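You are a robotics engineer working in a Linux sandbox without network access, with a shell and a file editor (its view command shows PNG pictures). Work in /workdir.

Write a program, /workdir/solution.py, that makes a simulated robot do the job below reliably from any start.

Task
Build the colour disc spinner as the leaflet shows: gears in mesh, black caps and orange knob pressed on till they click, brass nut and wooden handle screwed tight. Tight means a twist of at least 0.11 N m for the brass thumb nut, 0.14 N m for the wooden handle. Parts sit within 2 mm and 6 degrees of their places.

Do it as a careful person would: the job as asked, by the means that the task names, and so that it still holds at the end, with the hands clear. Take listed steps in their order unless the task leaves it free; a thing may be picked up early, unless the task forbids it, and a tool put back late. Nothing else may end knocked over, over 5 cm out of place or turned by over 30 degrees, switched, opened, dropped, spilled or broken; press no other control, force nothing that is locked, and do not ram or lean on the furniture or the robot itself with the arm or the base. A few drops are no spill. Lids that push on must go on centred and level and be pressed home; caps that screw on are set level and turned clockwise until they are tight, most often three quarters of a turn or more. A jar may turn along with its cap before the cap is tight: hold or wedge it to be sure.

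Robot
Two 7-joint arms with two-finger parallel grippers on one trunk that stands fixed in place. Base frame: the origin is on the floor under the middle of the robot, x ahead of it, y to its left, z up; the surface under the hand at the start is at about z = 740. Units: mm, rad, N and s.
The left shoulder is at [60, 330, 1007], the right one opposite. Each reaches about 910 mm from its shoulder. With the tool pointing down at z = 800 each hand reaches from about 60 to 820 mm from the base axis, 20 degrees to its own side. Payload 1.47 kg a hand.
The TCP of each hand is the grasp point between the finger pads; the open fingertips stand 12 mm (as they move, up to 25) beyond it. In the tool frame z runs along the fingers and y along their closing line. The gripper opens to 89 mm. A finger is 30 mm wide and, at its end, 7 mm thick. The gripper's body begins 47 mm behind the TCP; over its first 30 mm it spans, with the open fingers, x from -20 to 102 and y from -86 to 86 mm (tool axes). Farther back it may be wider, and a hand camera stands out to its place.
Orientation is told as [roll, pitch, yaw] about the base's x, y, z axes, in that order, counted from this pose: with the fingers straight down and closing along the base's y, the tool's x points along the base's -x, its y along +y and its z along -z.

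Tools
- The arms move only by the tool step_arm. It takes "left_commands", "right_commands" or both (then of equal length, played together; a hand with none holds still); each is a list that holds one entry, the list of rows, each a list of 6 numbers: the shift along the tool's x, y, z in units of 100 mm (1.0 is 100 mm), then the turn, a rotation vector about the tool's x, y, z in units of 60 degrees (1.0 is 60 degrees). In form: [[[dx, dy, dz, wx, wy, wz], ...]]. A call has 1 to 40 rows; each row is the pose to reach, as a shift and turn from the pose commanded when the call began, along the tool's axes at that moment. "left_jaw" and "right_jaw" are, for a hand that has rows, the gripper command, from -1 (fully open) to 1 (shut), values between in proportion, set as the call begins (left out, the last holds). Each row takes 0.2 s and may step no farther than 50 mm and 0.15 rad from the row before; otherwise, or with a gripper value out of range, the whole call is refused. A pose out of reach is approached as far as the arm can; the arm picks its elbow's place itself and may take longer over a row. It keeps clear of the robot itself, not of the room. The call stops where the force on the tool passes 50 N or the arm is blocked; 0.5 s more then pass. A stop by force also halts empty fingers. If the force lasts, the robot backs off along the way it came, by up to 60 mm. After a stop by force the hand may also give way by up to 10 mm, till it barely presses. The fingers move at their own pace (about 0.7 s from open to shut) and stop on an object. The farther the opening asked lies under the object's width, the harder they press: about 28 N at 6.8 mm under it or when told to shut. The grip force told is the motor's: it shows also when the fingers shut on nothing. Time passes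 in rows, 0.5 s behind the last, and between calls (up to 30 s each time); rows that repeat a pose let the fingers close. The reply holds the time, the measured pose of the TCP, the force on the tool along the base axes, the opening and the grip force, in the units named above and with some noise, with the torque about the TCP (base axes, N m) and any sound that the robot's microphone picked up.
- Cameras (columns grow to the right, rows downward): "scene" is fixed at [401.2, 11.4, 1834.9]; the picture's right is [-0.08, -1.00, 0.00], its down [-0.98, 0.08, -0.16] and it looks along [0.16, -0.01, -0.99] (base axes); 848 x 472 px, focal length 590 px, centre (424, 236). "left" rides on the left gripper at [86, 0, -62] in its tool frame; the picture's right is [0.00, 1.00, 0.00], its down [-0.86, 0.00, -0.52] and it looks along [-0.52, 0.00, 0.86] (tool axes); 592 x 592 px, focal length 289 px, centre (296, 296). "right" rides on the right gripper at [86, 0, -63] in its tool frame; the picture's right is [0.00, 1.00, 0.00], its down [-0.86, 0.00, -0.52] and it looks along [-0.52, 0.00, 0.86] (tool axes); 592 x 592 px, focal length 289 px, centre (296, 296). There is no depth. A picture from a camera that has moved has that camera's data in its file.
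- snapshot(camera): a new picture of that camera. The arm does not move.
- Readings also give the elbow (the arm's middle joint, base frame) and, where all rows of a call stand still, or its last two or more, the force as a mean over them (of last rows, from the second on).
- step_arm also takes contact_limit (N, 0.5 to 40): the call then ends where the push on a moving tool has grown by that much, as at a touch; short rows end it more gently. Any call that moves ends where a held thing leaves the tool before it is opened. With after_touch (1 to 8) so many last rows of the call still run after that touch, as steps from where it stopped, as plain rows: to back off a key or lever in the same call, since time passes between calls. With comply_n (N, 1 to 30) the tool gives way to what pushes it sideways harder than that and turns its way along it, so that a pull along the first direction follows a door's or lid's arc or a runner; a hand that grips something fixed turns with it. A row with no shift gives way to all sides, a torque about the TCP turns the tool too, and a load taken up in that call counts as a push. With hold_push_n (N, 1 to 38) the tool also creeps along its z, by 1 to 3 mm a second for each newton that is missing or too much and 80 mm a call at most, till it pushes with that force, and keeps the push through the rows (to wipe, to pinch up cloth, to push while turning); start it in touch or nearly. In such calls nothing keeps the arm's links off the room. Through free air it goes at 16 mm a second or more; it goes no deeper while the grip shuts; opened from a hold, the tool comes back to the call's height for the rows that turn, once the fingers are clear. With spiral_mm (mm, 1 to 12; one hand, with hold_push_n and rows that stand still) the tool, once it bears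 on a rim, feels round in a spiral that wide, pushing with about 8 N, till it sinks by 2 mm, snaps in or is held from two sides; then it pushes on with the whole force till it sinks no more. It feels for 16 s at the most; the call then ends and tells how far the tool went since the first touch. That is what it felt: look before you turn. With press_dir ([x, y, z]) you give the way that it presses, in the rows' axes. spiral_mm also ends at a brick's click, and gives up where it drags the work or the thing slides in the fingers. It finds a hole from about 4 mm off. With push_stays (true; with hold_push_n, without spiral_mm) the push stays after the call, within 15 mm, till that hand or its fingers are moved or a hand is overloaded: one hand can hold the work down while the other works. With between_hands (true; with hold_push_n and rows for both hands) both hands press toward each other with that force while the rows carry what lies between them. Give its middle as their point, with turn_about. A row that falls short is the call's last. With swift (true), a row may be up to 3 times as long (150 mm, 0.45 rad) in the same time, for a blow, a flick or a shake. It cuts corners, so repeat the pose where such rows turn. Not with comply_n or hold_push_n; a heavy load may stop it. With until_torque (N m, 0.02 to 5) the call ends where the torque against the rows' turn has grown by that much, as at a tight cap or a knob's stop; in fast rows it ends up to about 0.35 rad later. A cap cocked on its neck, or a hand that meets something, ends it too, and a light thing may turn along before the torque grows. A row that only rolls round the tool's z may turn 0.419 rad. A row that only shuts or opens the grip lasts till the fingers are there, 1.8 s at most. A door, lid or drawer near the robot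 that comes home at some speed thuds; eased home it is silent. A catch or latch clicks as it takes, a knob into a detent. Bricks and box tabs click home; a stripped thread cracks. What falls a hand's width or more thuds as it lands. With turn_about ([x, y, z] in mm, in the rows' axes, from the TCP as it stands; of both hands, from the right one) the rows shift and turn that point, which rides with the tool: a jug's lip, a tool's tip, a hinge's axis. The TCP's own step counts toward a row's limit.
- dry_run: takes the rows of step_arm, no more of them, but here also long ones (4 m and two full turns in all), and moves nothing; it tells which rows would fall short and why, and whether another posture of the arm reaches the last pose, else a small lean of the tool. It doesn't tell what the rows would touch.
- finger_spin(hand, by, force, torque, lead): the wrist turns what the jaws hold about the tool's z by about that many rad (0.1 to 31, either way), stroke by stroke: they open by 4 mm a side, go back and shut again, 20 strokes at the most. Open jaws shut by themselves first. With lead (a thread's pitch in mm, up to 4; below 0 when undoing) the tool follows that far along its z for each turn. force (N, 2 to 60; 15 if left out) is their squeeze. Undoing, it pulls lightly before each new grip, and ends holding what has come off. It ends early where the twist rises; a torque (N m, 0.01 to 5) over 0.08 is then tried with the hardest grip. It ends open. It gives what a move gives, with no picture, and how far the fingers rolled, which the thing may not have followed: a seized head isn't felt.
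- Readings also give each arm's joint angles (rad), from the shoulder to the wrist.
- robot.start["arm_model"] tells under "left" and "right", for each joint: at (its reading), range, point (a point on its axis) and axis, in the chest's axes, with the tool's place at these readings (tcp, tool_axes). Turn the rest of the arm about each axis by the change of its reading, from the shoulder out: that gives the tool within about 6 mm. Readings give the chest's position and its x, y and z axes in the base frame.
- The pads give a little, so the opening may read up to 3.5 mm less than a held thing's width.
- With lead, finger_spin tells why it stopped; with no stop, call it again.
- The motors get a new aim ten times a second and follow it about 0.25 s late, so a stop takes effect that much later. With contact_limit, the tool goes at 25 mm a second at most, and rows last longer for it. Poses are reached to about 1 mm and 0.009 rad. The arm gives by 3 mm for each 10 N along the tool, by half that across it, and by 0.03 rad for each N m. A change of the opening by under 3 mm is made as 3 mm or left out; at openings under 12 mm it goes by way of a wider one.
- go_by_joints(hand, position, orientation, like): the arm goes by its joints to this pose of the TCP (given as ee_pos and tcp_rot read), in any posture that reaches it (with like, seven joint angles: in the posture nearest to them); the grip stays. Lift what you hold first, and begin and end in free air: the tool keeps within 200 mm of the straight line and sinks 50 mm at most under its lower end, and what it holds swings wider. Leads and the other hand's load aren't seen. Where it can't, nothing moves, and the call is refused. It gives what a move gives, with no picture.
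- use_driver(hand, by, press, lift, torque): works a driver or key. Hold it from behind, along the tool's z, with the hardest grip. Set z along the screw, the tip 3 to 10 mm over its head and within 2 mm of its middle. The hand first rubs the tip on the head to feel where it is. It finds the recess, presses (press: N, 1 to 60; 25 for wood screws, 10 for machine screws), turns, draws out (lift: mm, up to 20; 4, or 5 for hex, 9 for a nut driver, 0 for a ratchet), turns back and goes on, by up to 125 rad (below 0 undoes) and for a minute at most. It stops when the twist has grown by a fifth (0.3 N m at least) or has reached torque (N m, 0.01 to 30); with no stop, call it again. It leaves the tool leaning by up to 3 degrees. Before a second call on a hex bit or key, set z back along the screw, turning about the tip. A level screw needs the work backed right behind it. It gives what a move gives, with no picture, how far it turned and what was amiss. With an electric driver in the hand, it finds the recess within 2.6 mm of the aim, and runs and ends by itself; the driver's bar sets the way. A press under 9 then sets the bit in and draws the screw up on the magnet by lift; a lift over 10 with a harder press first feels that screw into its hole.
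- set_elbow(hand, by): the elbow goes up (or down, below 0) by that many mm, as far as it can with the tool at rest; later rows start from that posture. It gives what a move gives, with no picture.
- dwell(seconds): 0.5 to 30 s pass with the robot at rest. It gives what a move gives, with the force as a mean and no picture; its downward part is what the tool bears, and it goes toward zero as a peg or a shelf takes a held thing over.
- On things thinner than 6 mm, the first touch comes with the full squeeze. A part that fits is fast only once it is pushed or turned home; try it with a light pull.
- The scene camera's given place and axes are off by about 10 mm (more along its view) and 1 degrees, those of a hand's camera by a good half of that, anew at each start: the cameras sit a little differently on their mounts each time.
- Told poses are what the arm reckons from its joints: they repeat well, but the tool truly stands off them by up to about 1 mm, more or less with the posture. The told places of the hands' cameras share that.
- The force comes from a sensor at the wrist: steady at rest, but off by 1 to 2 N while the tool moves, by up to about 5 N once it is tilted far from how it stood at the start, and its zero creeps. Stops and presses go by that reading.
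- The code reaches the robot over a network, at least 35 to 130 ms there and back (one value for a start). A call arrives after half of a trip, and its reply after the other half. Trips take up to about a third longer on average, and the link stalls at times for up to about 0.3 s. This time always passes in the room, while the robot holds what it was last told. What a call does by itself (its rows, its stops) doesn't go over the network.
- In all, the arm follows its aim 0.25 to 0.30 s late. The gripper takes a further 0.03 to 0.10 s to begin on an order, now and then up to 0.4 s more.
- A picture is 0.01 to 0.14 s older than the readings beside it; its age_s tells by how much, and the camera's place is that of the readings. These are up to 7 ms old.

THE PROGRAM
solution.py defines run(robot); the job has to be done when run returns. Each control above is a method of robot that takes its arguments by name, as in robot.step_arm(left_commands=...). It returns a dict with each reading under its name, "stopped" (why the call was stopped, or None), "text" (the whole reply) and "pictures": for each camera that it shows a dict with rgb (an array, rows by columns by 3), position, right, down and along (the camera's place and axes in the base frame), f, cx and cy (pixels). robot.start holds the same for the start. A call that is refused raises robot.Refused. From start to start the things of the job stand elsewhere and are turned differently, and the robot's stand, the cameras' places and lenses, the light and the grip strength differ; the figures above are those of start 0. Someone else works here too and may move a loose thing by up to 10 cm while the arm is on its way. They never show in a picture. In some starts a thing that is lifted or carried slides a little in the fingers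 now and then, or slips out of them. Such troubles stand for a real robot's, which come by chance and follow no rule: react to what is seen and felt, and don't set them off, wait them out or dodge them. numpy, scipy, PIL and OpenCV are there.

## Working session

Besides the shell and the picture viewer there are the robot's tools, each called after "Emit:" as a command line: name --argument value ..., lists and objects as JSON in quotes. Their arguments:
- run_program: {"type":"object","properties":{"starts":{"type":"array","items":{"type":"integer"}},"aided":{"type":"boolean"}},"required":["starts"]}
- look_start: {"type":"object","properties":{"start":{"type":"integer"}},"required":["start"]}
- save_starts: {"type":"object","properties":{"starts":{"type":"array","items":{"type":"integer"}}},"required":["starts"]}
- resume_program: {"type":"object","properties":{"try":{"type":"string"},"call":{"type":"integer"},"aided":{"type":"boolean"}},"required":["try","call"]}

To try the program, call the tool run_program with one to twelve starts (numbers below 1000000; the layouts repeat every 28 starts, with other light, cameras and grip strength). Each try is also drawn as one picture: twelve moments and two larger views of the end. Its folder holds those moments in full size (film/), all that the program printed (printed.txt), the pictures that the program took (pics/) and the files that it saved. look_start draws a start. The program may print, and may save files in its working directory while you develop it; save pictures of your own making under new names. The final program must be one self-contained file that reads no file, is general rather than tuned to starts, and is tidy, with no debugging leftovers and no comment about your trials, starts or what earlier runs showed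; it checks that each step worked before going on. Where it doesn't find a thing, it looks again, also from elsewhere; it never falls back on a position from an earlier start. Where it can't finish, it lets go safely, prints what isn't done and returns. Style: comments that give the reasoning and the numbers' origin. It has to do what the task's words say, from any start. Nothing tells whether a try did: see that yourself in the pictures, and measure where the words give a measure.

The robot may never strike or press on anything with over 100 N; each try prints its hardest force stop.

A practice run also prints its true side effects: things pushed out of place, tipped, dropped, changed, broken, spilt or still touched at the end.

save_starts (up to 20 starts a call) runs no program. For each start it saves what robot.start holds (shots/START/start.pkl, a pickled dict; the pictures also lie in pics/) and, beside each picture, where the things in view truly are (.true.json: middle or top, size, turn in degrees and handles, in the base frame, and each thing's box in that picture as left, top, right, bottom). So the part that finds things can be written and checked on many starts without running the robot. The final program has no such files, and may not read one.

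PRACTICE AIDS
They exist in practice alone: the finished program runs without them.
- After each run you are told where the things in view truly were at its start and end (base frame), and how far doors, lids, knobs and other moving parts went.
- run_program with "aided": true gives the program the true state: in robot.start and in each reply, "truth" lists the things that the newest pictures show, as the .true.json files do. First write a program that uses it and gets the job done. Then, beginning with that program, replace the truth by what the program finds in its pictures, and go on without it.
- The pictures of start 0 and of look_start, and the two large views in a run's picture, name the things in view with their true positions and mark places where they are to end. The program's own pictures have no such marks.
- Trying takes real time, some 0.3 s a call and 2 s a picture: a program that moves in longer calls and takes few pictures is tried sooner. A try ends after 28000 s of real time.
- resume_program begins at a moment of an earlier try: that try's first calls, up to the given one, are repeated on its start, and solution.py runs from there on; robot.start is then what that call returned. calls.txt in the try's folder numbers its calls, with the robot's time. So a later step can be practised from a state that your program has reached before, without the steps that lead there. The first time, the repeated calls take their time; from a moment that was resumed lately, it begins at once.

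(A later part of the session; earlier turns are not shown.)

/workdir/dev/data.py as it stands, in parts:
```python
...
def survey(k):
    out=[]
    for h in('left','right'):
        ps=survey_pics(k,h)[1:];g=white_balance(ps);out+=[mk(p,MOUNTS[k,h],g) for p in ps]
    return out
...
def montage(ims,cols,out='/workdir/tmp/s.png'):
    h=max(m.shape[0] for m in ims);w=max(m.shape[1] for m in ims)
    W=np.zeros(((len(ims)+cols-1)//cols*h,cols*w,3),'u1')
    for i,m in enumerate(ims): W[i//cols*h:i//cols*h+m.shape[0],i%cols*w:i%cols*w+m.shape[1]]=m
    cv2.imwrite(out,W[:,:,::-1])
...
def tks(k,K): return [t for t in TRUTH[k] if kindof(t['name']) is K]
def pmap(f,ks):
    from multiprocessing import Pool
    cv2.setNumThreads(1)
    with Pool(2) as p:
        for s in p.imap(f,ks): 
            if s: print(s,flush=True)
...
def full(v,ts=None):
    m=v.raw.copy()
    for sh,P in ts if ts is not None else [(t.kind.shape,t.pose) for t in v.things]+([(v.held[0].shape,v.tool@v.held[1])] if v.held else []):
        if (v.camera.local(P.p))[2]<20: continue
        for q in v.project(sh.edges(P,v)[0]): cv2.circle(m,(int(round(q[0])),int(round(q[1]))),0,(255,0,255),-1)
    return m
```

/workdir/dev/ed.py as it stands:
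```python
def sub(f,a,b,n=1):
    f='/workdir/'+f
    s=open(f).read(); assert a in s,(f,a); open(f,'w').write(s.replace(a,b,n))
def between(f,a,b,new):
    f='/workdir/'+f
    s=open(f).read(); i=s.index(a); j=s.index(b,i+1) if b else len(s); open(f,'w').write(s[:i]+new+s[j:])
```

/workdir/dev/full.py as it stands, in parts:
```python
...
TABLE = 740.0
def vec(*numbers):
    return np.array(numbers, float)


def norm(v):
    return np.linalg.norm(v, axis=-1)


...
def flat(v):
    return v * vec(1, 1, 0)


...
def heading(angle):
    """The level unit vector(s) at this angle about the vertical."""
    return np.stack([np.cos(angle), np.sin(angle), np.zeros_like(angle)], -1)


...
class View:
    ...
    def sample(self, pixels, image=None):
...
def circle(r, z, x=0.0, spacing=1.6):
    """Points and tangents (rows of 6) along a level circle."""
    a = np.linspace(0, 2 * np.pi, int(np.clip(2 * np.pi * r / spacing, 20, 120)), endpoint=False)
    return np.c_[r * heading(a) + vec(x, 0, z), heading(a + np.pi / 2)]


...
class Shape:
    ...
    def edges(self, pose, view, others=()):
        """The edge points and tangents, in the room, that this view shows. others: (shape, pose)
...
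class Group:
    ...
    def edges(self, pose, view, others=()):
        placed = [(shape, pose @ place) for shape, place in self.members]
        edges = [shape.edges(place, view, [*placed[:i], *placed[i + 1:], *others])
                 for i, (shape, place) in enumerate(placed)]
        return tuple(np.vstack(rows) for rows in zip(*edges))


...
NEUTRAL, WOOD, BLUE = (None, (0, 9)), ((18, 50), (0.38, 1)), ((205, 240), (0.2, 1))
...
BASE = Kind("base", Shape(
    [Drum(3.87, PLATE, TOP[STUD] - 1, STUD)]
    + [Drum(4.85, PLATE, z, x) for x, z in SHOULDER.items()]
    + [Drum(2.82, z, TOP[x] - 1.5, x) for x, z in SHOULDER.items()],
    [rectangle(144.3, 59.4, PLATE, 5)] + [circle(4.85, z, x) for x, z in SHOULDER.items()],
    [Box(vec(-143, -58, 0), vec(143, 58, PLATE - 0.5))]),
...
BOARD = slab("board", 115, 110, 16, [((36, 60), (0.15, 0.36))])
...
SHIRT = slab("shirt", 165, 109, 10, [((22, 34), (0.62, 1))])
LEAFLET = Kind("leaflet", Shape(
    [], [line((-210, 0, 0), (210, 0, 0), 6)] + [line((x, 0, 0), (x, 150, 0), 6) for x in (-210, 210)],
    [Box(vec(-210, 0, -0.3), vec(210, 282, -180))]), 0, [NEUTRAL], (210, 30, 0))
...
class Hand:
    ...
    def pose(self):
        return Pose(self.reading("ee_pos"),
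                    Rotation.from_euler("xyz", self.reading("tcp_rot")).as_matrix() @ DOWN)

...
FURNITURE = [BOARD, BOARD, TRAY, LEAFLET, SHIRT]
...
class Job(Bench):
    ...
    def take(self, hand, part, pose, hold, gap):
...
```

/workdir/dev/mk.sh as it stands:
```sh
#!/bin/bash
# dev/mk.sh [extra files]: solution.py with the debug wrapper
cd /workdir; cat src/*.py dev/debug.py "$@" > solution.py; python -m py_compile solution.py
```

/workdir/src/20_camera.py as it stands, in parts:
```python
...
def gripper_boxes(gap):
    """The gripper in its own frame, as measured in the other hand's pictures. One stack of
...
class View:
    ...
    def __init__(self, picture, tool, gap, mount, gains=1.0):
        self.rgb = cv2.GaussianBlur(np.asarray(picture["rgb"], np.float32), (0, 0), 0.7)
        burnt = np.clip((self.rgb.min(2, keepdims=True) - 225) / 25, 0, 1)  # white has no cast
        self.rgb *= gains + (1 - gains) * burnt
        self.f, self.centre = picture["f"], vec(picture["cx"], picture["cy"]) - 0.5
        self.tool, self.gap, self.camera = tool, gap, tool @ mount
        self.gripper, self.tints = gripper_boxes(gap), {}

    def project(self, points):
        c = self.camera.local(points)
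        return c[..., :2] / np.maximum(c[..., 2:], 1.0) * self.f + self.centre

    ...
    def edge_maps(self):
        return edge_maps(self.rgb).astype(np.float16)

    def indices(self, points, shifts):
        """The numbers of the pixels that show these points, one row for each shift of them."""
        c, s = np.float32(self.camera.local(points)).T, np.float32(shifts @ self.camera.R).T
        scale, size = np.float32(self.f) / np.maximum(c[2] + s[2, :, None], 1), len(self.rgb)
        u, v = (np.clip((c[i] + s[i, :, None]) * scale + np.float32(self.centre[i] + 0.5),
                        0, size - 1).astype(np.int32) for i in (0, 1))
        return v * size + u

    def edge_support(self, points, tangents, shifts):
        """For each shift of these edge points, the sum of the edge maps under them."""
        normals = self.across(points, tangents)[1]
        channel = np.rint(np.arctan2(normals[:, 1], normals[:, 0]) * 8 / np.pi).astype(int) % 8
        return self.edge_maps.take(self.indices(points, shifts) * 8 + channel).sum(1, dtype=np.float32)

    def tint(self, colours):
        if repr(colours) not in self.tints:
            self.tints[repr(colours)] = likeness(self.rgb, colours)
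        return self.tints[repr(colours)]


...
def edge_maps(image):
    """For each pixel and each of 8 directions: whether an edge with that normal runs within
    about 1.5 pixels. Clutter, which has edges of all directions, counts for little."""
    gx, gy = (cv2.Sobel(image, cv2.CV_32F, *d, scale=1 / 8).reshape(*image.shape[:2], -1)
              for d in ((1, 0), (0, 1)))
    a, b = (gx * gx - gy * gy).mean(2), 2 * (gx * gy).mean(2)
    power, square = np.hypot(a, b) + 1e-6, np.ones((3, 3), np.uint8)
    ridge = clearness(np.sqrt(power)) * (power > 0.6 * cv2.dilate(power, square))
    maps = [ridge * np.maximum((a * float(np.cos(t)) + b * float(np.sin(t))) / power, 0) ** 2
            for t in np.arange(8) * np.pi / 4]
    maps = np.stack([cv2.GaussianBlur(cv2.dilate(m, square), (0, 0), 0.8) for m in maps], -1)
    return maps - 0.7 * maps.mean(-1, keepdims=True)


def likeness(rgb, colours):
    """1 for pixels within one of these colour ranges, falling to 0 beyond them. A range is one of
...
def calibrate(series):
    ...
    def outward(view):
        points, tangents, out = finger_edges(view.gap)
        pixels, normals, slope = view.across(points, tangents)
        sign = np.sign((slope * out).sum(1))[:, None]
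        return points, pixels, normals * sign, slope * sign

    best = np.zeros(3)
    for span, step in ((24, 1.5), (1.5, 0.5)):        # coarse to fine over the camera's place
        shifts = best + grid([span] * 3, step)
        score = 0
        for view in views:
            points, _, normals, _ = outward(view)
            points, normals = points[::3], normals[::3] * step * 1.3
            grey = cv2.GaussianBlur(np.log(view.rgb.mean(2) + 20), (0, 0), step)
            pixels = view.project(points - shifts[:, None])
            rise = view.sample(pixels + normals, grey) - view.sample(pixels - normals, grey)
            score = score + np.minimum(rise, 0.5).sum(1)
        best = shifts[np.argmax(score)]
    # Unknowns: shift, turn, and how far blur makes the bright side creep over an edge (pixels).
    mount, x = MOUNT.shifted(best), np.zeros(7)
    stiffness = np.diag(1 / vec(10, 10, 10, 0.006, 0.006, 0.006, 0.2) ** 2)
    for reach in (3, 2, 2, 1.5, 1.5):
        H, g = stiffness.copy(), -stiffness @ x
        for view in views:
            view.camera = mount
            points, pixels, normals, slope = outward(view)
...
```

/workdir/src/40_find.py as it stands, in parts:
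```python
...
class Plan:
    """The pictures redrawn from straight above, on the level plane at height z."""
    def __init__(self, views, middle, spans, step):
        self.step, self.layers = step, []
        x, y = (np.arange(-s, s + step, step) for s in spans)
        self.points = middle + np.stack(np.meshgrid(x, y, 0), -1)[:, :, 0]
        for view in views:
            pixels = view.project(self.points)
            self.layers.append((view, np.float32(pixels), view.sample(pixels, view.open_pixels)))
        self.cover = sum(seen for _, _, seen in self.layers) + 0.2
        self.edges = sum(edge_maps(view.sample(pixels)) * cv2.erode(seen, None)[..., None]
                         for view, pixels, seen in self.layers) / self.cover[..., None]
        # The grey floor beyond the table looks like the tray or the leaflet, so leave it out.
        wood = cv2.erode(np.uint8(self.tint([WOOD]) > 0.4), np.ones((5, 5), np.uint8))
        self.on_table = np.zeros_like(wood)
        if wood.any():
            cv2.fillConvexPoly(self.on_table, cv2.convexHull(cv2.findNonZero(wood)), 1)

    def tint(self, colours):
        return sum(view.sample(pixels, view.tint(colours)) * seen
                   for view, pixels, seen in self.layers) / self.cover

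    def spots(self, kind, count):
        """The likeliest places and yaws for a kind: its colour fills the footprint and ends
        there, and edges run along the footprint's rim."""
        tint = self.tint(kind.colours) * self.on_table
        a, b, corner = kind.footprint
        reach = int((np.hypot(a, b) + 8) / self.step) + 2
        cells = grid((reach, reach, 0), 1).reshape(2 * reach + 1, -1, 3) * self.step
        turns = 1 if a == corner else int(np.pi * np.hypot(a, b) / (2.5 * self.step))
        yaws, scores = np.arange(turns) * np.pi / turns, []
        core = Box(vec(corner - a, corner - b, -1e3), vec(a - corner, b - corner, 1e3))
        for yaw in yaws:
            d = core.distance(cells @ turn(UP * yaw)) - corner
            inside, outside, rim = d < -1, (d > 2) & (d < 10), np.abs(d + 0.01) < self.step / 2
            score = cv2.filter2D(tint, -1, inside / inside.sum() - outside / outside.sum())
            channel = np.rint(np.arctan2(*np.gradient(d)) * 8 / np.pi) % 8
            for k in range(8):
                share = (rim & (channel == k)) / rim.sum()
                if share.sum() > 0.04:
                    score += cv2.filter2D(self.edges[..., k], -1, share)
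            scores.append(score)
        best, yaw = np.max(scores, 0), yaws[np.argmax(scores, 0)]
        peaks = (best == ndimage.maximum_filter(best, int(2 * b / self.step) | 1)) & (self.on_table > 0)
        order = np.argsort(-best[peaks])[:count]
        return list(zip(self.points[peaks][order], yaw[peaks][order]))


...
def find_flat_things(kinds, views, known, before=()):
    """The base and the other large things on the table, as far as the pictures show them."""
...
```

View /workdir/tmp/s.png

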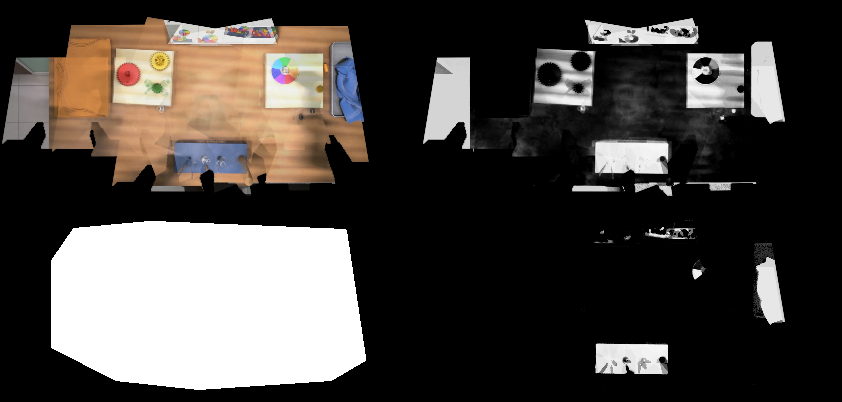

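```bash
cd /workdir && cat > tmp/e.py <<'EOF'
from ed import *
between('src/40_find.py','        # The grey floor beyond the table looks like','    def tint(self, colours):', '''        # The grey floor looks like the tray or the leaflet, so leave out what doesn't lie between
        # the table's wood and the blue cloth.
        top = cv2.erode(np.uint8(self.tint([WOOD, BLUE]) > 0.4), np.ones((5, 5), np.uint8))
        self.on_table = np.zeros_like(top)
        if top.any():
            cv2.fillConvexPoly(self.on_table, cv2.convexHull(cv2.findNonZero(top)), 1)

''')
EOF
dev/py tmp/e.py
cat > tmp/a.py <<'EOF'
from data import *
def one(k):
    V=survey(k);t0=time.time();b=find_flat_things([BASE],V,[]);W=b+find_flat_things(FURNITURE,V,b)
    s=f'{k:2d}';bad=len(W)!=6
    for t in W:
        qs=tks(k,t.kind)
        e=min([norm(flat(t.middle-q['centre'])) for q in qs]+[0 if not qs else 999])
        if (e>10 and t.kind is not LEAFLET) or (t.kind is LEAFLET and abs(e-94)>5): bad=True
        s+=f' |{t.kind.name} {t.score:.2f} e{e:.0f}'
    return s if bad else ''
pmap(one,range(28))
ims=[]
for k in (10,14):
    V=survey(k);b=find_flat_things([BASE],V,[]);W=b+find_flat_things(FURNITURE,V,b)
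    plan=Plan(V, vec(650, 500, TABLE + 2), (280, 340), 1.2)
    t=plan.tint(SHIRT.colours);rgb=np.uint8(np.clip(sum(v.sample(p)*s[...,None] for v,p,s in plan.layers)/plan.cover[...,None],0,255))
    for th in W:
        if th.kind in(SHIRT,BOARD):
            for p in th.pose@th.kind.shape.hull: cv2.circle(rgb,(int((p[0]-370)/1.2),int((p[1]-160)/1.2)),1,(255,0,255),-1)
    ims+=[np.ascontiguousarray(m.transpose(1,0,2)[::-1,::-1]) for m in (rgb,np.uint8(np.dstack([t*255]*3)))]
montage(ims,2)
EOF
dev/py tmp/a.py
```

```text
10 |base 0.69 e1 |board 0.66 e1 |board 0.71 e1 |tray 0.78 e2 |leaflet 0.70 e94 |shirt 0.48 e48
14 |base 0.77 e1 |board 0.74 e1 |board 0.65 e1 |tray 0.65 e2 |leaflet 0.74 e95 |shirt 0.40 e42
24 |base 0.77 e1 |board 0.83 e2 |board 0.73 e0 |tray 0.67 e2 |leaflet 0.77 e95 |shirt 0.50 e34
```

View /workdir/tmp/s.png

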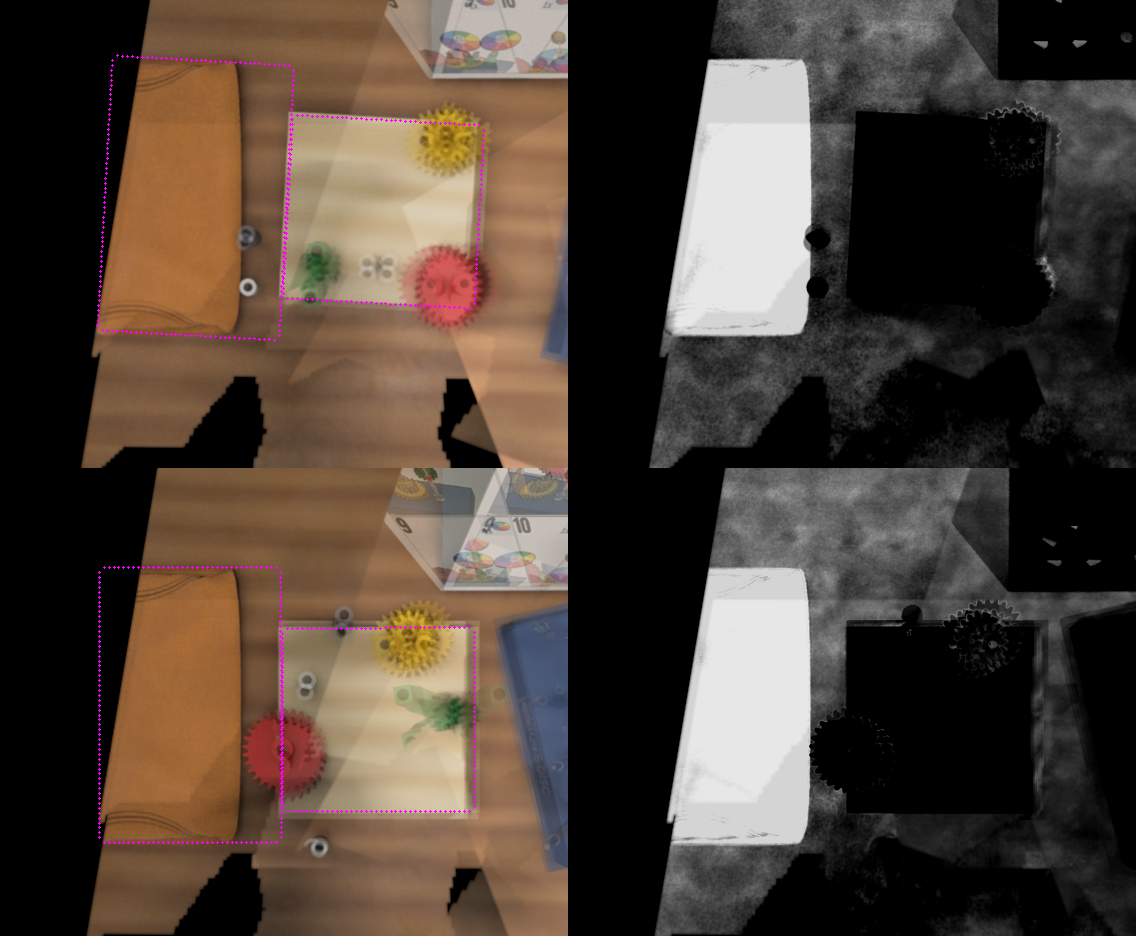

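```bash
cd /workdir && grep -H "   shirt" runs/01[79]*/log.txt | cut -c1-120; for r in 019_start0 019_start3 019_start12 019_start14; do echo == $r; grep -B7 '!! aim_at\|!! stage\|!! inspect' runs/$r/log.txt | grep -v " step \| view " | cut -c1-230; done
```

```text
runs/017_start0/log.txt:        shirt [694.3 501.9 745. ] tilt 0 az 101 yaw -0.3 s=0.36
runs/017_start1/log.txt:        shirt [646.79 610.54 745.  ] tilt 0 az -94 yaw 0.1 s=0.41
runs/017_start1/log.txt:        shirt [646.05 609.68 745.  ] tilt 0 az -132 yaw -0.0 s=0.38
runs/017_start12/log.txt:        shirt [647.3  563.91 745.  ] tilt 0 az -21 yaw 0.1 s=0.37
runs/017_start12/log.txt:        shirt [644.98 564.84 745.  ] tilt 0 az -17 yaw 179.8 s=0.39
runs/017_start12/log.txt:        shirt [646.93 558.89 745.  ] tilt 0 az -106 yaw -0.7 s=0.28
runs/017_start12/log.txt:        shirt [648.39 560.61 745.  ] tilt 0 az -115 yaw 0.0 s=0.37
runs/017_start12/log.txt:        shirt [647.46 550.68 745.  ] tilt 0 az 104 yaw 179.6 s=0.32
runs/017_start12/log.txt:        shirt [647.34 558.09 745.  ] tilt 0 az 141 yaw -0.4 s=0.34
runs/017_start12/log.txt:        shirt [646.95 564.03 745.  ] tilt 0 az -46 yaw -179.9 s=0.35
runs/017_start12/log.txt:        shirt [646.97 550.85 745.  ] tilt 0 az 100 yaw -0.3 s=0.32
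runs/017_start12/log.txt:        shirt [648.34 558.35 745.  ] tilt 0 az -161 yaw 179.7 s=0.35
runs/017_start12/log.txt:        shirt [648.39 560.56 745.  ] tilt 0 az -115 yaw 0.0 s=0.37
runs/017_start14/log.txt:        shirt [649.47 659.29 745.  ] tilt 0 az -104 yaw 179.6 s=0.32
runs/017_start14/log.txt:        shirt [647.63 660.06 745.  ] tilt 0 az -123 yaw -0.7 s=0.34
runs/017_start14/log.txt:        shirt [646.53 652.41 745.  ] tilt 0 az 95 yaw -0.1 s=0.43
runs/017_start14/log.txt:        shirt [649.63 659.13 745.  ] tilt 0 az -115 yaw -1.0 s=0.30
runs/017_start3/log.txt:        shirt [647.53 610.68 745.  ] tilt 0 az -119 yaw -0.8 s=0.28
runs/017_start9/log.txt:        shirt [697.1  501.16 745.  ] tilt 0 az 108 yaw -0.3 s=0.36
runs/017_start9/log.txt:        shirt [695.16 505.17 745.  ] tilt 0 az 104 yaw -1.5 s=0.28
runs/017_start9/log.txt:        shirt [696.86 508.8  745.  ] tilt 0 az 153 yaw -0.5 s=0.38
runs/017_start9/log.txt:        shirt [697.54 501.61 745.  ] tilt 0 az 152 yaw -0.3 s=0.39
runs/017_start9/log.txt:        shirt [697.09 501.89 745.  ] tilt 0 az 93 yaw -0.2 s=0.37
runs/017_start9/log.txt:        shirt [697.19 508.8  745.  ] tilt 0 az -177 yaw -0.1 s=0.39
runs/017_start9/log.txt:        shirt [697.15 500.96 745.  ] tilt 0 az 108 yaw -0.4 s=0.34
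runs/017_start9/log.txt:        shirt [695.15 505.07 745.  ] tilt 0 az 92 yaw 178.6 s=0.28
runs/017_start9/log.txt:        shirt [697.12 508.75 745.  ] tilt 0 az 168 yaw -0.4 s=0.38
runs/017_start9/log.txt:        shirt [697.48 501.03 745.  ] tilt 0 az 99 yaw -0.3 s=0.37
runs/017_start9/log.txt:        shirt [697.44 505.53 745.  ] tilt 0 az 80 yaw -179.9 s=0.33
runs/017_start9/log.txt:        shirt [697.81 508.97 745.  ] tilt 0 az 163 yaw 179.8 s=0.41
runs/017_start9/log.txt:        shirt [697.18 501.39 745.  ] tilt 0 az 106 yaw 179.6 s=0.37
runs/017_start9/log.txt:        shirt [695.21 505.21 745.  ] tilt 0 az 151 yaw 178.6 s=0.28
runs/017_start9/log.txt:        shirt [696.82 508.82 745.  ] tilt 0 az -177 yaw 179.4 s=0.37
runs/017_start9/log.txt:        shirt [697.39 501.16 745.  ] tilt 0 az 98 yaw -0.3 s=0.36
runs/019_start0/log.txt:        shirt [694.3  502.01 745.  ] tilt 0 az 105 yaw -0.2 s=0.39
runs/019_start0/log.txt:        shirt [693.4  502.84 745.  ] tilt 0 az 120 yaw -0.2 s=0.41
runs/019_start0/log.txt:        shirt [721.06 -13.8  745.  ] tilt 0 az -108 yaw 90.0 s=0.19
runs/019_start1/log.txt:        shirt [647.07 608.63 745.  ] tilt 0 az -101 yaw 0.1 s=0.39
runs/019_start12/log.txt:        shirt [650.9  557.07 745.  ] tilt 0 az 27 yaw 2.1 s=0.26
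runs/019_start12/log.txt:        shirt [647.29 564.71 745.  ] tilt 0 az -14 yaw 179.7 s=0.40
runs/019_start14/log.txt:        shirt [648.89 659.25 745.  ] tilt 0 az -105 yaw 179.5 s=0.35
runs/019_start14/log.txt:        shirt [645.96 658.37 745.  ] tilt 0 az -166 yaw -0.1 s=0.40
runs/019_start3/log.txt:        shirt [646.24 609.   745.  ] tilt 0 az 95 yaw -179.6 s=0.36
runs/019_start3/log.txt:        shirt [645.52 614.83 745.  ] tilt 0 az -14 yaw 0.0 s=0.39
runs/019_start9/log.txt:        shirt [697.79 501.26 745.  ] tilt 0 az 98 yaw 179.8 s=0.39
runs/019_start9/log.txt:        shirt [696.38 505.58 745.  ] tilt 0 az 175 yaw 0.5 s=0.27
== 019_start0
[ 127.2 #69] inspect wooden handle [ 750.73 -392.8   769.09] tilt 90 az -30 yaw 59.5 s=0.52
[ 136.4 #74]   !! inspect it isn't at [ 751. -393.  769.]
--
[ 648.5 #294] aim_at yaw 120 grip [-0.47  0.   47.71] [-0.  0.] -38.1 pin [371.23  81.87 846.16]
[ 651.8 #296]   !! aim_at it has slid in the fingers
== 019_start3
[ 296.8 #110] aim_at yaw 132 grip [-0.92  0.   27.41] [0. 0.] 180.0 pin [367.34 -36.6  812.92]
[ 300.9 #112]   !! aim_at it has slid in the fingers
--
[ 747.7 #335]   !! take the fingers shut to 0 mm instead of 26 mm
[ 750.5 #336] inspect brass nut [ 582.08 -337.23  763.7 ] tilt 0 az 9 yaw 0.0 s=0.71
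[ 757.6 #340]   !! inspect it isn't at [ 582. -337.  764.]
== 019_start12
[ 126.6 #64]       hoverfit [-0.18  0.08  0.13] s=0.59 weakest 0.39
[ 132.8 #68] stage 
[ 132.8 #68]   !! stage the right hand finds no free way to [ 373. -278.  811.]
--
[ 405.9 #169]   -> refit_mounted short white spacer d=[ 0.01 -0.02  0.76] yaw 144.3->144.3 s=0.72 | true d=[-0.97  0.5  -0.56] tilt 0 yaw 120.0 foot 762.0 cpu 0.0
[ 405.9 #169] attempt =========== yellow double gear on the middle axle
[ 405.9 #169] inspect yellow double gear [678.46 227.98 770.46] tilt 0 az 25 yaw 0.1 s=0.88
[ 413.4 #173]   !! inspect it isn't at [678. 228. 770.]
--
[ 758.4 #343] aim_at yaw 348 grip [-0.11  0.   28.74] [0. 0.] 180.0 pin [336.15 -31.25 804.58]
[ 768.9 #346]   !! aim_at it has slid in the fingers
== 019_start14
[ 282.3 #107]       hoverfit [-0.43  0.16 -0.05] s=0.73 weakest 0.70
[ 288.5 #111] aim_at yaw 132 grip [ 0.4   0.   27.73] [0. 0.] 180.0 pin [366.87 -37.27 812.26]
[ 291.7 #112]   !! aim_at the left hand was stopped on its way: stopped in row 13 (left hand): the held thing left the tool; the commanded pose is now the measured one
--
[ 582.5 #254] aim_at yaw 180 grip [-0.29  0.   34.56] [ 0. -0.] -0.8 pin [366.25 -36.66 811.85]
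[ 588.7 #256]   !! aim_at it has slid in the fingers
--
[ 754.9 #344] aim_at yaw 0 grip [ 0.08  0.   28.58] [0. 0.] 180.0 pin [334.5  -35.38 803.66]
[ 768.3 #347]   !! aim_at it has slid in the fingers
```

```bash
cd /workdir && dev/mk.sh
```

```text
(no output)
```

Emit:
run_program --starts '[0,2,4,5,6,7,8,10,11,19,22,25]' --aided true

```text
start 0: the program ran to its end; ended at 1519 s after 614 calls; force stops 0; side effects: none; picture: runs/020_start0/film.png
truly, at the start (base frame, mm): spinner base middle [651.0, -46.0, 793.0], turned 40.0 degrees; short white spacer middle [597.0, 342.0, 761.0], turned -60.0 degrees; short white spacer middle [568.0, 200.0, 745.0], turned 140.0 degrees; tall grey spacer middle [520.0, 277.0, 750.0], turned 112.0 degrees; yellow double gear middle [758.0, 203.0, 771.0], turned -66.0 degrees; green pinion middle [649.0, 213.0, 787.0], turned 38.0 degrees; red crank gear middle [705.0, 328.0, 767.0], turned -5.0 degrees; rainbow disc middle [720.0, -298.0, 763.0], turned -90.0 degrees; black axle cap middle [529.0, -362.0, 749.0], turned -76.0 degrees; black axle cap middle [556.0, -410.0, 749.0], turned -89.0 degrees; orange crank knob middle [734.0, -466.0, 748.0], turned 103.0 degrees; brass thumb nut middle [646.0, -437.0, 763.0], turned 16.0 degrees; wooden handle middle [751.0, -392.0, 769.0], turned 60.0 degrees; gear parts board middle [695.0, 270.0, 748.0], turned -93.0 degrees; disc parts board middle [680.0, -338.0, 748.0], turned -90.0 degrees
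truly, at the end (base frame, mm): spinner base middle [369.0, 0.0, 793.0], turned 90.0 degrees; yellow double gear middle [370.0, 29.0, 787.0], turned -48.0 degrees; green pinion middle [369.0, 83.0, 803.0], turned -50.0 degrees; red crank gear middle [370.0, -35.0, 793.0], turned 0.0 degrees; rainbow disc middle [369.0, 83.0, 827.0], turned 40.0 degrees; black axle cap middle [369.0, -35.0, 810.0], turned 18.0 degrees; black axle cap middle [369.0, 29.0, 810.0], turned -91.0 degrees; orange crank knob middle [338.0, -35.0, 805.0], turned -44.0 degrees; brass thumb nut middle [369.0, 83.0, 843.0], turned 112.0 degrees; wooden handle middle [369.0, -122.0, 800.0], turned -139.0 degrees; blue cloth middle [661.0, -558.0, 766.0], its own corners [[783.0, -555.0, 745.0], [676.0, -595.0, 745.0], [540.0, -585.0, 764.0], [673.0, -565.0, 792.0]], 20% lying open; orange t-shirt middle [695.0, 505.0, 746.0], its own corners (two of the hem, then the upper outer ends) [[861.0, 629.0, 742.0], [528.0, 629.0, 742.0], [626.0, 526.0, 745.0], [763.0, 522.0, 745.0]], the middle of its top edge [695.0, 605.0, 746.0], 49% lying open; disc parts board middle [680.0, -318.0, 748.0], turned -90.0 degrees; grey tray middle [685.0, -585.0, 752.0], turned -180.0 degrees; gear parts board middle [695.0, 270.0, 748.0], turned -93.0 degrees
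short white spacer on the middle axle: the left hand was stopped on its way: stopped in row 7 (left hand): the held thing left the tool; the commanded pose is now the measured one
orange knob on the crank pin: the right hand was stopped on its way: stopped in row 19 (right hand): the held thing left the tool; the commanded pose is now the measured one
brass nut on the long axle: the right hand was stopped on its way: stopped in row 1 (right hand): the held thing left the tool; the commanded pose is now the measured one
The spinner is built.

start 2: the simulator could not run this start; take another

start 4: the program ran to its end; ended at 1218 s after 520 calls; force stops 0; side effects: none; picture: runs/020_start4/film.png
truly, at the start (base frame, mm): spinner base middle [647.0, 15.0, 793.0], turned 14.0 degrees; short white spacer middle [784.0, 309.0, 750.0], turned 71.0 degrees; short white spacer middle [627.0, 265.0, 761.0], turned -135.0 degrees; tall grey spacer middle [669.0, 180.0, 766.0], turned 45.0 degrees; yellow double gear middle [754.0, 218.0, 771.0], turned 102.0 degrees; green pinion middle [573.0, 455.0, 760.0], turned -175.0 degrees; red crank gear middle [686.0, 389.0, 767.0], turned -96.0 degrees; rainbow disc middle [731.0, -269.0, 763.0], turned -161.0 degrees; black axle cap middle [560.0, -354.0, 747.0], turned -23.0 degrees; black axle cap middle [578.0, -234.0, 763.0], turned -83.0 degrees; orange crank knob middle [621.0, -274.0, 764.0], turned -176.0 degrees; brass thumb nut middle [533.0, -300.0, 747.0], turned -94.0 degrees; wooden handle middle [801.0, -415.0, 753.0], turned -84.0 degrees; gear parts board middle [664.0, 288.0, 748.0], turned -88.0 degrees; disc parts board middle [680.0, -288.0, 748.0], turned -90.0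 degrees
truly, at the end (base frame, mm): spinner base middle [371.0, -1.0, 793.0], turned 90.0 degrees; short white spacer middle [784.0, 309.0, 750.0], turned 71.0 degrees; short white spacer middle [627.0, 265.0, 761.0], turned -135.0 degrees; tall grey spacer middle [669.0, 180.0, 766.0], turned 45.0 degrees; yellow double gear middle [754.0, 218.0, 771.0], turned 102.0 degrees; green pinion middle [573.0, 455.0, 760.0], turned -175.0 degrees; red crank gear middle [686.0, 389.0, 767.0], turned -96.0 degrees; rainbow disc middle [732.0, -222.0, 763.0], turned -161.0 degrees; black axle cap middle [560.0, -354.0, 747.0], turned -23.0 degrees; black axle cap middle [580.0, -187.0, 763.0], turned -83.0 degrees; orange crank knob middle [623.0, -227.0, 764.0], turned -176.0 degrees; brass thumb nut middle [533.0, -300.0, 747.0], turned -94.0 degrees; wooden handle middle [801.0, -414.0, 753.0], turned -84.0 degrees; blue cloth middle [661.0, -508.0, 766.0], its own corners [[783.0, -505.0, 745.0], [676.0, -545.0, 745.0], [540.0, -535.0, 764.0], [673.0, -515.0, 792.0]], 20% lying open; grey tray middle [685.0, -535.0, 752.0], turned -180.0 degrees; gear parts board middle [664.0, 288.0, 748.0], turned -88.0 degrees
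wooden handle on the stud: the fingers can't get at it
wooden handle on the stud: the fingers can't get at it
wooden handle on the stud: the fingers can't get at it
wooden handle on the stud: it isn't at [282. 180. 770.]
wooden handle on the stud: it isn't at [755. 685. 753.]
wooden handle on the stud: it isn't at [543. 570. 763.]
wooden handle on the stud: it isn't at [524. 640. 778.]
wooden handle on the stud: it isn't at [744. 369. 769.]
wooden handle on the stud: it isn't at [856. 531. 770.]
wooden handle on the stud: it isn't at [514. 646. 769.]
wooden handle on the stud: it doesn't look as expected from over the grasp
wooden handle on the stud: it isn't at [729. 691. 753.]
Stopped: wooden handle on the stud could not be done. Not done: wooden handle on the stud, tall grey spacer on the first axle, short white spacer on the middle axle, short white spacer on the long axle, yellow double gear on the middle axle, green pinion on the long axle, red crank gear on the first axle, black cap on the first axle, black cap on the middle axle, orange knob on the crank pin, rainbow disc on the long axle, brass nut on the long axle.

start 5: the simulator could not run this start; take another

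start 6: the simulator could not run this start; take another

start 7: the simulator could not run this start; take another

start 8: the program ran to its end; ended at 1351 s after 508 calls; force stops 0; side effects: none; picture: runs/020_start8/film.png
truly, at the start (base frame, mm): spinner base middle [568.0, -42.0, 793.0], turned -87.0 degrees; short white spacer middle [565.0, 323.0, 761.0], turned -90.0 degrees; short white spacer middle [506.0, 272.0, 750.0], turned -86.0 degrees; tall grey spacer middle [770.0, 245.0, 750.0], turned -86.0 degrees; yellow double gear middle [705.0, 151.0, 771.0], turned -118.0 degrees; green pinion middle [459.0, 339.0, 756.0], turned 91.0 degrees; red crank gear middle [653.0, 300.0, 767.0], turned -30.0 degrees; rainbow disc middle [693.0, -292.0, 763.0], turned 3.0 degrees; black axle cap middle [569.0, -423.0, 763.0], turned -135.0 degrees; black axle cap middle [493.0, -330.0, 747.0], turned -170.0 degrees; orange crank knob middle [722.0, -426.0, 764.0], turned 47.0 degrees; brass thumb nut middle [493.0, -269.0, 747.0], turned 71.0 degrees; wooden handle middle [470.0, -453.0, 753.0], turned -130.0 degrees; gear parts board middle [630.0, 238.0, 748.0], turned -90.0 degrees; disc parts board middle [633.0, -340.0, 748.0], turned -95.0 degrees
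truly, at the end (base frame, mm): spinner base middle [370.0, -1.0, 793.0], turned 90.0 degrees; short white spacer middle [370.0, 81.0, 767.0], turned -93.0 degrees; yellow double gear middle [371.0, 27.0, 787.0], turned -132.0 degrees; green pinion middle [370.0, 81.0, 803.0], turned -123.0 degrees; red crank gear middle [371.0, -36.0, 793.0], turned -3.0 degrees; rainbow disc middle [370.0, 81.0, 827.0], turned 57.0 degrees; black axle cap middle [370.0, -36.0, 810.0], turned -104.0 degrees; orange crank knob middle [339.0, -35.0, 805.0], turned 24.0 degrees; brass thumb nut middle [370.0, 81.0, 843.0], turned 143.0 degrees; wooden handle middle [370.0, -123.0, 800.0], turned 158.0 degrees; blue cloth middle [611.0, -558.0, 766.0], its own corners [[733.0, -555.0, 745.0], [626.0, -595.0, 745.0], [490.0, -585.0, 764.0], [623.0, -565.0, 792.0]], 20% lying open; orange t-shirt middle [645.0, 505.0, 746.0], its own corners (two of the hem, then the upper outer ends) [[811.0, 629.0, 742.0], [478.0, 629.0, 742.0], [576.0, 526.0, 745.0], [713.0, 522.0, 745.0]], the middle of its top edge [645.0, 605.0, 746.0], 49% lying open; disc parts board middle [633.0, -340.0, 748.0], turned -95.0 degrees; grey tray middle [635.0, -585.0, 752.0], turned -180.0 degrees; gear parts board middle [630.0, 238.0, 748.0], turned -90.0 degrees
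tall grey spacer on the first axle: the left hand finds no free way to [325. 260. 799.]
short white spacer on the long axle: the left hand was stopped on its way: stopped in row 8 (left hand): the held thing left the tool; the commanded pose is now the measured one
The spinner is built.

start 10: the simulator could not run this start; take another

start 11: the program ran to its end; ended at 1283 s after 461 calls; force stops 0; side effects: none; picture: runs/020_start11/film.png
truly, at the start (base frame, mm): spinner base middle [650.0, 42.0, 793.0], turned -168.0 degrees; short white spacer middle [651.0, 313.0, 761.0], turned -87.0 degrees; short white spacer middle [549.0, 190.0, 745.0], turned 10.0 degrees; tall grey spacer middle [707.0, 358.0, 766.0], turned 160.0 degrees; yellow double gear middle [713.0, 216.0, 771.0], turned 17.0 degrees; green pinion middle [531.0, 402.0, 756.0], turned -98.0 degrees; red crank gear middle [786.0, 333.0, 767.0], turned 160.0 degrees; rainbow disc middle [615.0, -166.0, 762.0], turned -59.0 degrees; black axle cap middle [723.0, -417.0, 747.0], turned 83.0 degrees; black axle cap middle [836.0, -243.0, 749.0], turned -172.0 degrees; orange crank knob middle [728.0, -340.0, 764.0], turned -18.0 degrees; brass thumb nut middle [619.0, -314.0, 763.0], turned 116.0 degrees; wooden handle middle [493.0, -378.0, 753.0], turned 48.0 degrees; disc parts board middle [678.0, -277.0, 748.0], turned -83.0 degrees
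truly, at the end (base frame, mm): spinner base middle [367.0, -3.0, 793.0], turned 89.0 degrees; short white spacer middle [368.0, 80.0, 767.0], turned -144.0 degrees; yellow double gear middle [368.0, 26.0, 787.0], turned -10.0 degrees; green pinion middle [368.0, 80.0, 803.0], turned -40.0 degrees; red crank gear middle [367.0, -38.0, 793.0], turned -4.0 degrees; rainbow disc middle [368.0, 79.0, 827.0], turned -130.0 degrees; black axle cap middle [367.0, -38.0, 810.0], turned 1.0 degrees; black axle cap middle [368.0, 26.0, 810.0], turned -96.0 degrees; orange crank knob middle [335.0, -36.0, 805.0], turned 85.0 degrees; brass thumb nut middle [368.0, 80.0, 843.0], turned -164.0 degrees; wooden handle middle [365.0, -125.0, 800.0], turned 112.0 degrees; blue cloth middle [661.0, -509.0, 766.0], its own corners [[783.0, -505.0, 745.0], [675.0, -545.0, 745.0], [540.0, -535.0, 764.0], [673.0, -515.0, 792.0]], 20% lying open; grey tray middle [685.0, -535.0, 752.0], turned 180.0 degrees; orange t-shirt middle [695.0, 555.0, 746.0], its own corners (two of the hem, then the upper outer ends) [[861.0, 679.0, 742.0], [529.0, 679.0, 742.0], [626.0, 576.0, 745.0], [764.0, 571.0, 745.0]], the middle of its top edge [695.0, 655.0, 746.0], 49% lying open; disc parts board middle [678.0, -277.0, 748.0], turned -83.0 degrees; gear parts board middle [694.0, 282.0, 748.0], turned -97.0 degrees
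The spinner is built.

start 19: the simulator could not run this start; take another

start 22: the simulator could not run this start; take another

start 25: the simulator could not run this start; take another
```

```bash
cd /workdir && for d in runs/020_*; do echo $d $(ls $d | wc -l) $(stat -c %y $d | cut -c12-19); tail -n 2 $d/log.txt 2>/dev/null | cut -c1-200; done; ls runs/020_start2; free -m; df -h /workdir | tail -1; du -sh runs; dmesg 2>/dev/null | tail -5
```

```text
runs/020_start0 174 15:27:00
[1518.9 #614]       step r 13  [ 402.4 -449.5  999.3] [  -0.1    0.3 -149.7] gap 88.8 F [ 0.   0.1 -0.5] q [-0.  -0.4 -0.3  2.3 -0.1  1.2 -0.8] E [-344. 1296.]  
[1518.9 #614] end
runs/020_start10 18 14:38:06
[  46.4 #36]       step r 5  [570.5  10.1 930. ] [   0.    21.9 -150.2] gap 88.8 F [ 0.1  0.1 -0.2] q [ 0.5  0.3  0.1  1.9 -0.1  0.5  0.1] E [-263. 1274.]  
[  46.4 #37]       view 13 survey
runs/020_start11 110 15:21:09
[1282.6 #461]       step r 16  [ 399.6 -450.4 1001.2] [   0.1   -0.1 -150.2] gap 88.4 F [-0.2 -0.5  0. ] q [-0.2 -0.4 -0.1  2.3 -0.   1.2 -0.8] E [-320. 1298.]  
[1282.6 #461] end
runs/020_start19 21 14:36:56
[  57.2 #44]       step r 1  [ 416.  -300.5  970.5] [   0.    22.1 -179.8] gap 23.5 F [ 0.1 -0.2  0. ] q [ 0.2 -0.7 -0.1  2.8 -0.2  0.7  0.2] E [-365. 1267.]  
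[  57.2 #45]       view 16 survey
runs/020_start2 21 14:36:51
[  51.8 #44]       step r 1  [ 414.8 -300.2  970.3] [ -0.4  22.  179.8] gap 23.7 F [0.5 0.6 0.6] q [ 0.1 -0.7 -0.   2.8 -0.1  0.7  0.1] E [-349. 1267.]  
[  51.8 #45]       view 16 survey
runs/020_start22 21 14:36:15
[  52.9 #44]       step r 1  [ 415.2 -300.5  970.8] [  -0.1   22.1 -179.8] gap 23.5 F [-0.5  0.3 -0.5] q [ 0.1 -0.7 -0.   2.8 -0.1  0.7  0.1] E [-346. 1267.]  
[  52.9 #45]       view 16 survey
runs/020_start25 21 14:36:16
[  53.5 #44]       step r 1  [ 414.8 -300.1  969.6] [ -0.3  22.2 179.8] gap 23.6 F [ 0.1  0.2 -0.3] q [ 0.2 -0.7 -0.1  2.8 -0.1  0.7  0.2] E [-355. 1267.]  
[  53.5 #45]       view 16 survey
runs/020_start4 211 15:20:45
[1218.3 #520]       go_b l  {'position': [399.9, 449.7, 999.7], 'like': [-0.3385999338906197, -0.43199999999999994, 0.0, 2.332, 0.0, 1.2415926535897932, -0.8591885874737462], 'orientation': [-0.002, 0
[1218.3 #520] end
runs/020_start5 21 14:36:53
[  57.4 #44]       step r 1  [ 415.6 -300.3  970.6] [   0.1   22.  -179.9] gap 23.7 F [-0.3  0.1 -0.1] q [ 0.1 -0.7 -0.   2.8 -0.1  0.7  0.2] E [-351. 1268.]  
[  57.4 #45]       view 16 survey
runs/020_start6 21 14:36:52
[  51.5 #44]       step r 1  [ 414.9 -300.9  969.4] [ -0.1  22.2 179.9] gap 23.6 F [-0.1 -0.1 -0.1] q [ 0.2 -0.7 -0.1  2.8 -0.1  0.7  0.2] E [-356. 1267.]  
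[  51.5 #45]       view 16 survey
runs/020_start7 21 14:36:17
[  55.0 #44]       step r 1  [ 415.  -301.   970.7] [   0.1   22.  -179.7] gap 23.7 F [0.2 0.4 0.8] q [ 0.2 -0.7 -0.1  2.8 -0.2  0.7  0.2] E [-369. 1267.]  
[  55.0 #45]       view 16 survey
runs/020_start8 130 15:22:35
[1350.5 #508]       step r 13  [ 400.7 -450.4 1000.8] [   0.1   -0.1 -149.8] gap 89.0 F [-0.1  0.5  0.4] q [-0.2 -0.4 -0.1  2.3 -0.1  1.2 -0.8] E [-325. 1298.]  
[1350.5 #508] end
log.txt
pics
printed.txt
solution.py
v000.pkl
v001.pkl
v002.pkl
v003.pkl
v004.pkl
v005.pkl
v006.pkl
v007.pkl
v008.pkl
v009.pkl
v010.pkl
v011.pkl
v012.pkl
v013.pkl
v014.pkl
v015.pkl
v016.pkl
               total        used        free      shared  buff/cache   available
Mem:            3984         370        3296          13         547        3614
Swap:              0           0           0
/dev/vda        252G  4.9G   77G   6% /
3.4G	runs
```

```bash
cd /workdir && cat > tmp/e.py <<'EOF'
from ed import *
sub('src/20_camera.py','''        if repr(colours) not in self.tints:
            self.tints[repr(colours)] = likeness(self.rgb, colours)
        return self.tints[repr(colours)]
''','''        if self.last_tint[0] is not colours:
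            self.last_tint = colours, likeness(self.rgb, colours)
        return self.last_tint[1]
''')
sub('src/20_camera.py','self.gripper, self.tints = gripper_boxes(gap), {}','self.gripper, self.last_tint = gripper_boxes(gap), (None, None)')
sub('src/20_camera.py','''        return edge_maps(self.rgb).astype(np.float16)
''','''        return np.int8(np.rint(100 * edge_maps(self.rgb)))          # in per cent, to save memory
''')
sub('src/20_camera.py','''        return self.edge_maps.take(self.indices(points, shifts) * 8 + channel).sum(1, dtype=np.float32)
''','''        return self.edge_maps.take(self.indices(points, shifts) * 8 + channel).sum(1) / 100
''')
sub('src/20_camera.py','''    maps = [ridge * np.maximum((a * float(np.cos(t)) + b * float(np.sin(t))) / power, 0) ** 2
            for t in np.arange(8) * np.pi / 4]
    maps = np.stack([cv2.GaussianBlur(cv2.dilate(m, square), (0, 0), 0.8) for m in maps], -1)
    return maps - 0.7 * maps.mean(-1, keepdims=True)
''','''    maps = np.empty((*ridge.shape, 8), np.float32)
    for k, (cos, sin, _) in enumerate(np.float32(heading(np.arange(8) * np.pi / 4))):
        aligned = ridge * np.maximum((a * cos + b * sin) / power, 0) ** 2
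        maps[..., k] = cv2.GaussianBlur(cv2.dilate(aligned, square), (0, 0), 0.8)
    maps -= 0.7 * maps.mean(-1, keepdims=True)
    return maps
''')
sub('src/20_camera.py','''        score = 0
        for view in views:
            points, _, normals, _ = outward(view)
            points, normals = points[::3], normals[::3] * step * 1.3
            grey = cv2.GaussianBlur(np.log(view.rgb.mean(2) + 20), (0, 0), step)
            pixels = view.project(points - shifts[:, None])
            rise = view.sample(pixels + normals, grey) - view.sample(pixels - normals, grey)
            score = score + np.minimum(rise, 0.5).sum(1)
''','''        score = np.zeros(len(shifts))
        for view in views:
            points, _, normals, _ = outward(view)
            grey = cv2.GaussianBlur(np.log(view.rgb.mean(2) + 20), (0, 0), step)
            for point, normal in zip(points[::3], normals[::3] * step * 1.3):
                pixels = view.project(point - shifts)
                rise = view.sample(pixels + normal, grey) - view.sample(pixels - normal, grey)
                score += np.minimum(rise, 0.5)
''')
between('src/40_find.py','        self.step, self.layers = step, []','        # The grey floor looks','''        x, y = (np.arange(-s, s + step, step) for s in spans)
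        self.points = middle + np.stack(np.meshgrid(x, y, 0), -1)[:, :, 0]
        self.step, self.layers, self.edges = step, [], np.zeros((len(y), len(x), 8), np.float32)
        self.cover = np.full((len(y), len(x)), 0.2, np.float32)
        for view in views:
            pixels = np.float32(view.project(self.points))
            seen = view.sample(pixels, view.open_pixels)
            if seen.any():
                left, top, width, height = cv2.boundingRect(np.uint8(seen > 0))
                window = np.s_[top:top + height, left:left + width]
                pixels, seen = pixels[window].copy(), seen[window].copy()
                self.layers.append((view, window, pixels, seen))
                self.cover[window] += seen
                self.edges[window] += edge_maps(view.sample(pixels)) * cv2.erode(seen, None)[..., None]
        self.edges /= self.cover[..., None]
''')
sub('src/40_find.py','''        return sum(view.sample(pixels, view.tint(colours)) * seen
                   for view, pixels, seen in self.layers) / self.cover
''','''        total = np.zeros_like(self.cover)
        for view, window, pixels, seen in self.layers:
            total[window] += view.sample(pixels, view.tint(colours)) * seen
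        return total / self.cover
''')
sub('src/40_find.py','''        yaws, scores = np.arange(turns) * np.pi / turns, []
''','''        best, yaws = np.full(tint.shape, -np.inf), np.zeros(tint.shape)
''')
sub('src/40_find.py','''        for yaw in yaws:
            d = core''','''        for yaw in np.arange(turns) * np.pi / turns:
            d = core''')
sub('src/40_find.py','''            scores.append(score)
        best, yaw = np.max(scores, 0), yaws[np.argmax(scores, 0)]
''','''            best, yaws = np.maximum(best, score), np.where(score > best, yaw, yaws)
''')
sub('src/40_find.py','yaw[peaks][order]','yaws[peaks][order]')
EOF
dev/py tmp/e.py && dev/py tmp/mem.py
```

```text
import 80 MB peak; now 80 t=0.3
calib 136 MB peak; now 121 t=0.9
views 175 MB peak; now 175 t=1.2
base 278 MB peak; now 256 t=3.8
furn 296 MB peak; now 271 t=9.5
parts 297 MB peak; now 297 t=19.9
base [567.6 -43.  751. ] 0.77
board [ 632.4 -339.6  748. ] 0.886
board [629.  237.9 748. ] 0.761
tray [ 635.  -586.1  752.5] 0.728
leaflet [780.9 -74.7 740. ] 0.781
shirt [647.2 502.4 745. ] 0.338
red crank gear [651.8 300.2 765.5] 0.826
rainbow disc [ 692.7 -291.8  762.7] 0.652
yellow double gear [703.7 151.2 770.9] 0.849
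green pinion [457.4 338.3 755.5] 0.732
wooden handle [ 469.6 -453.2  752.7] 0.548
orange knob [ 722.1 -426.1  763.9] 0.744
brass nut [ 493.8 -269.3  747.4] 0.59
black cap [ 568.4 -423.   763. ] 0.562
black cap [ 493.1 -330.3  746.9] 0.522
tall grey spacer [768.9 245.4 749.7] 0.653
short white spacer [563.7 322.9 760.7] 0.61
short white spacer [504.7 271.2 749.7] 0.554
```

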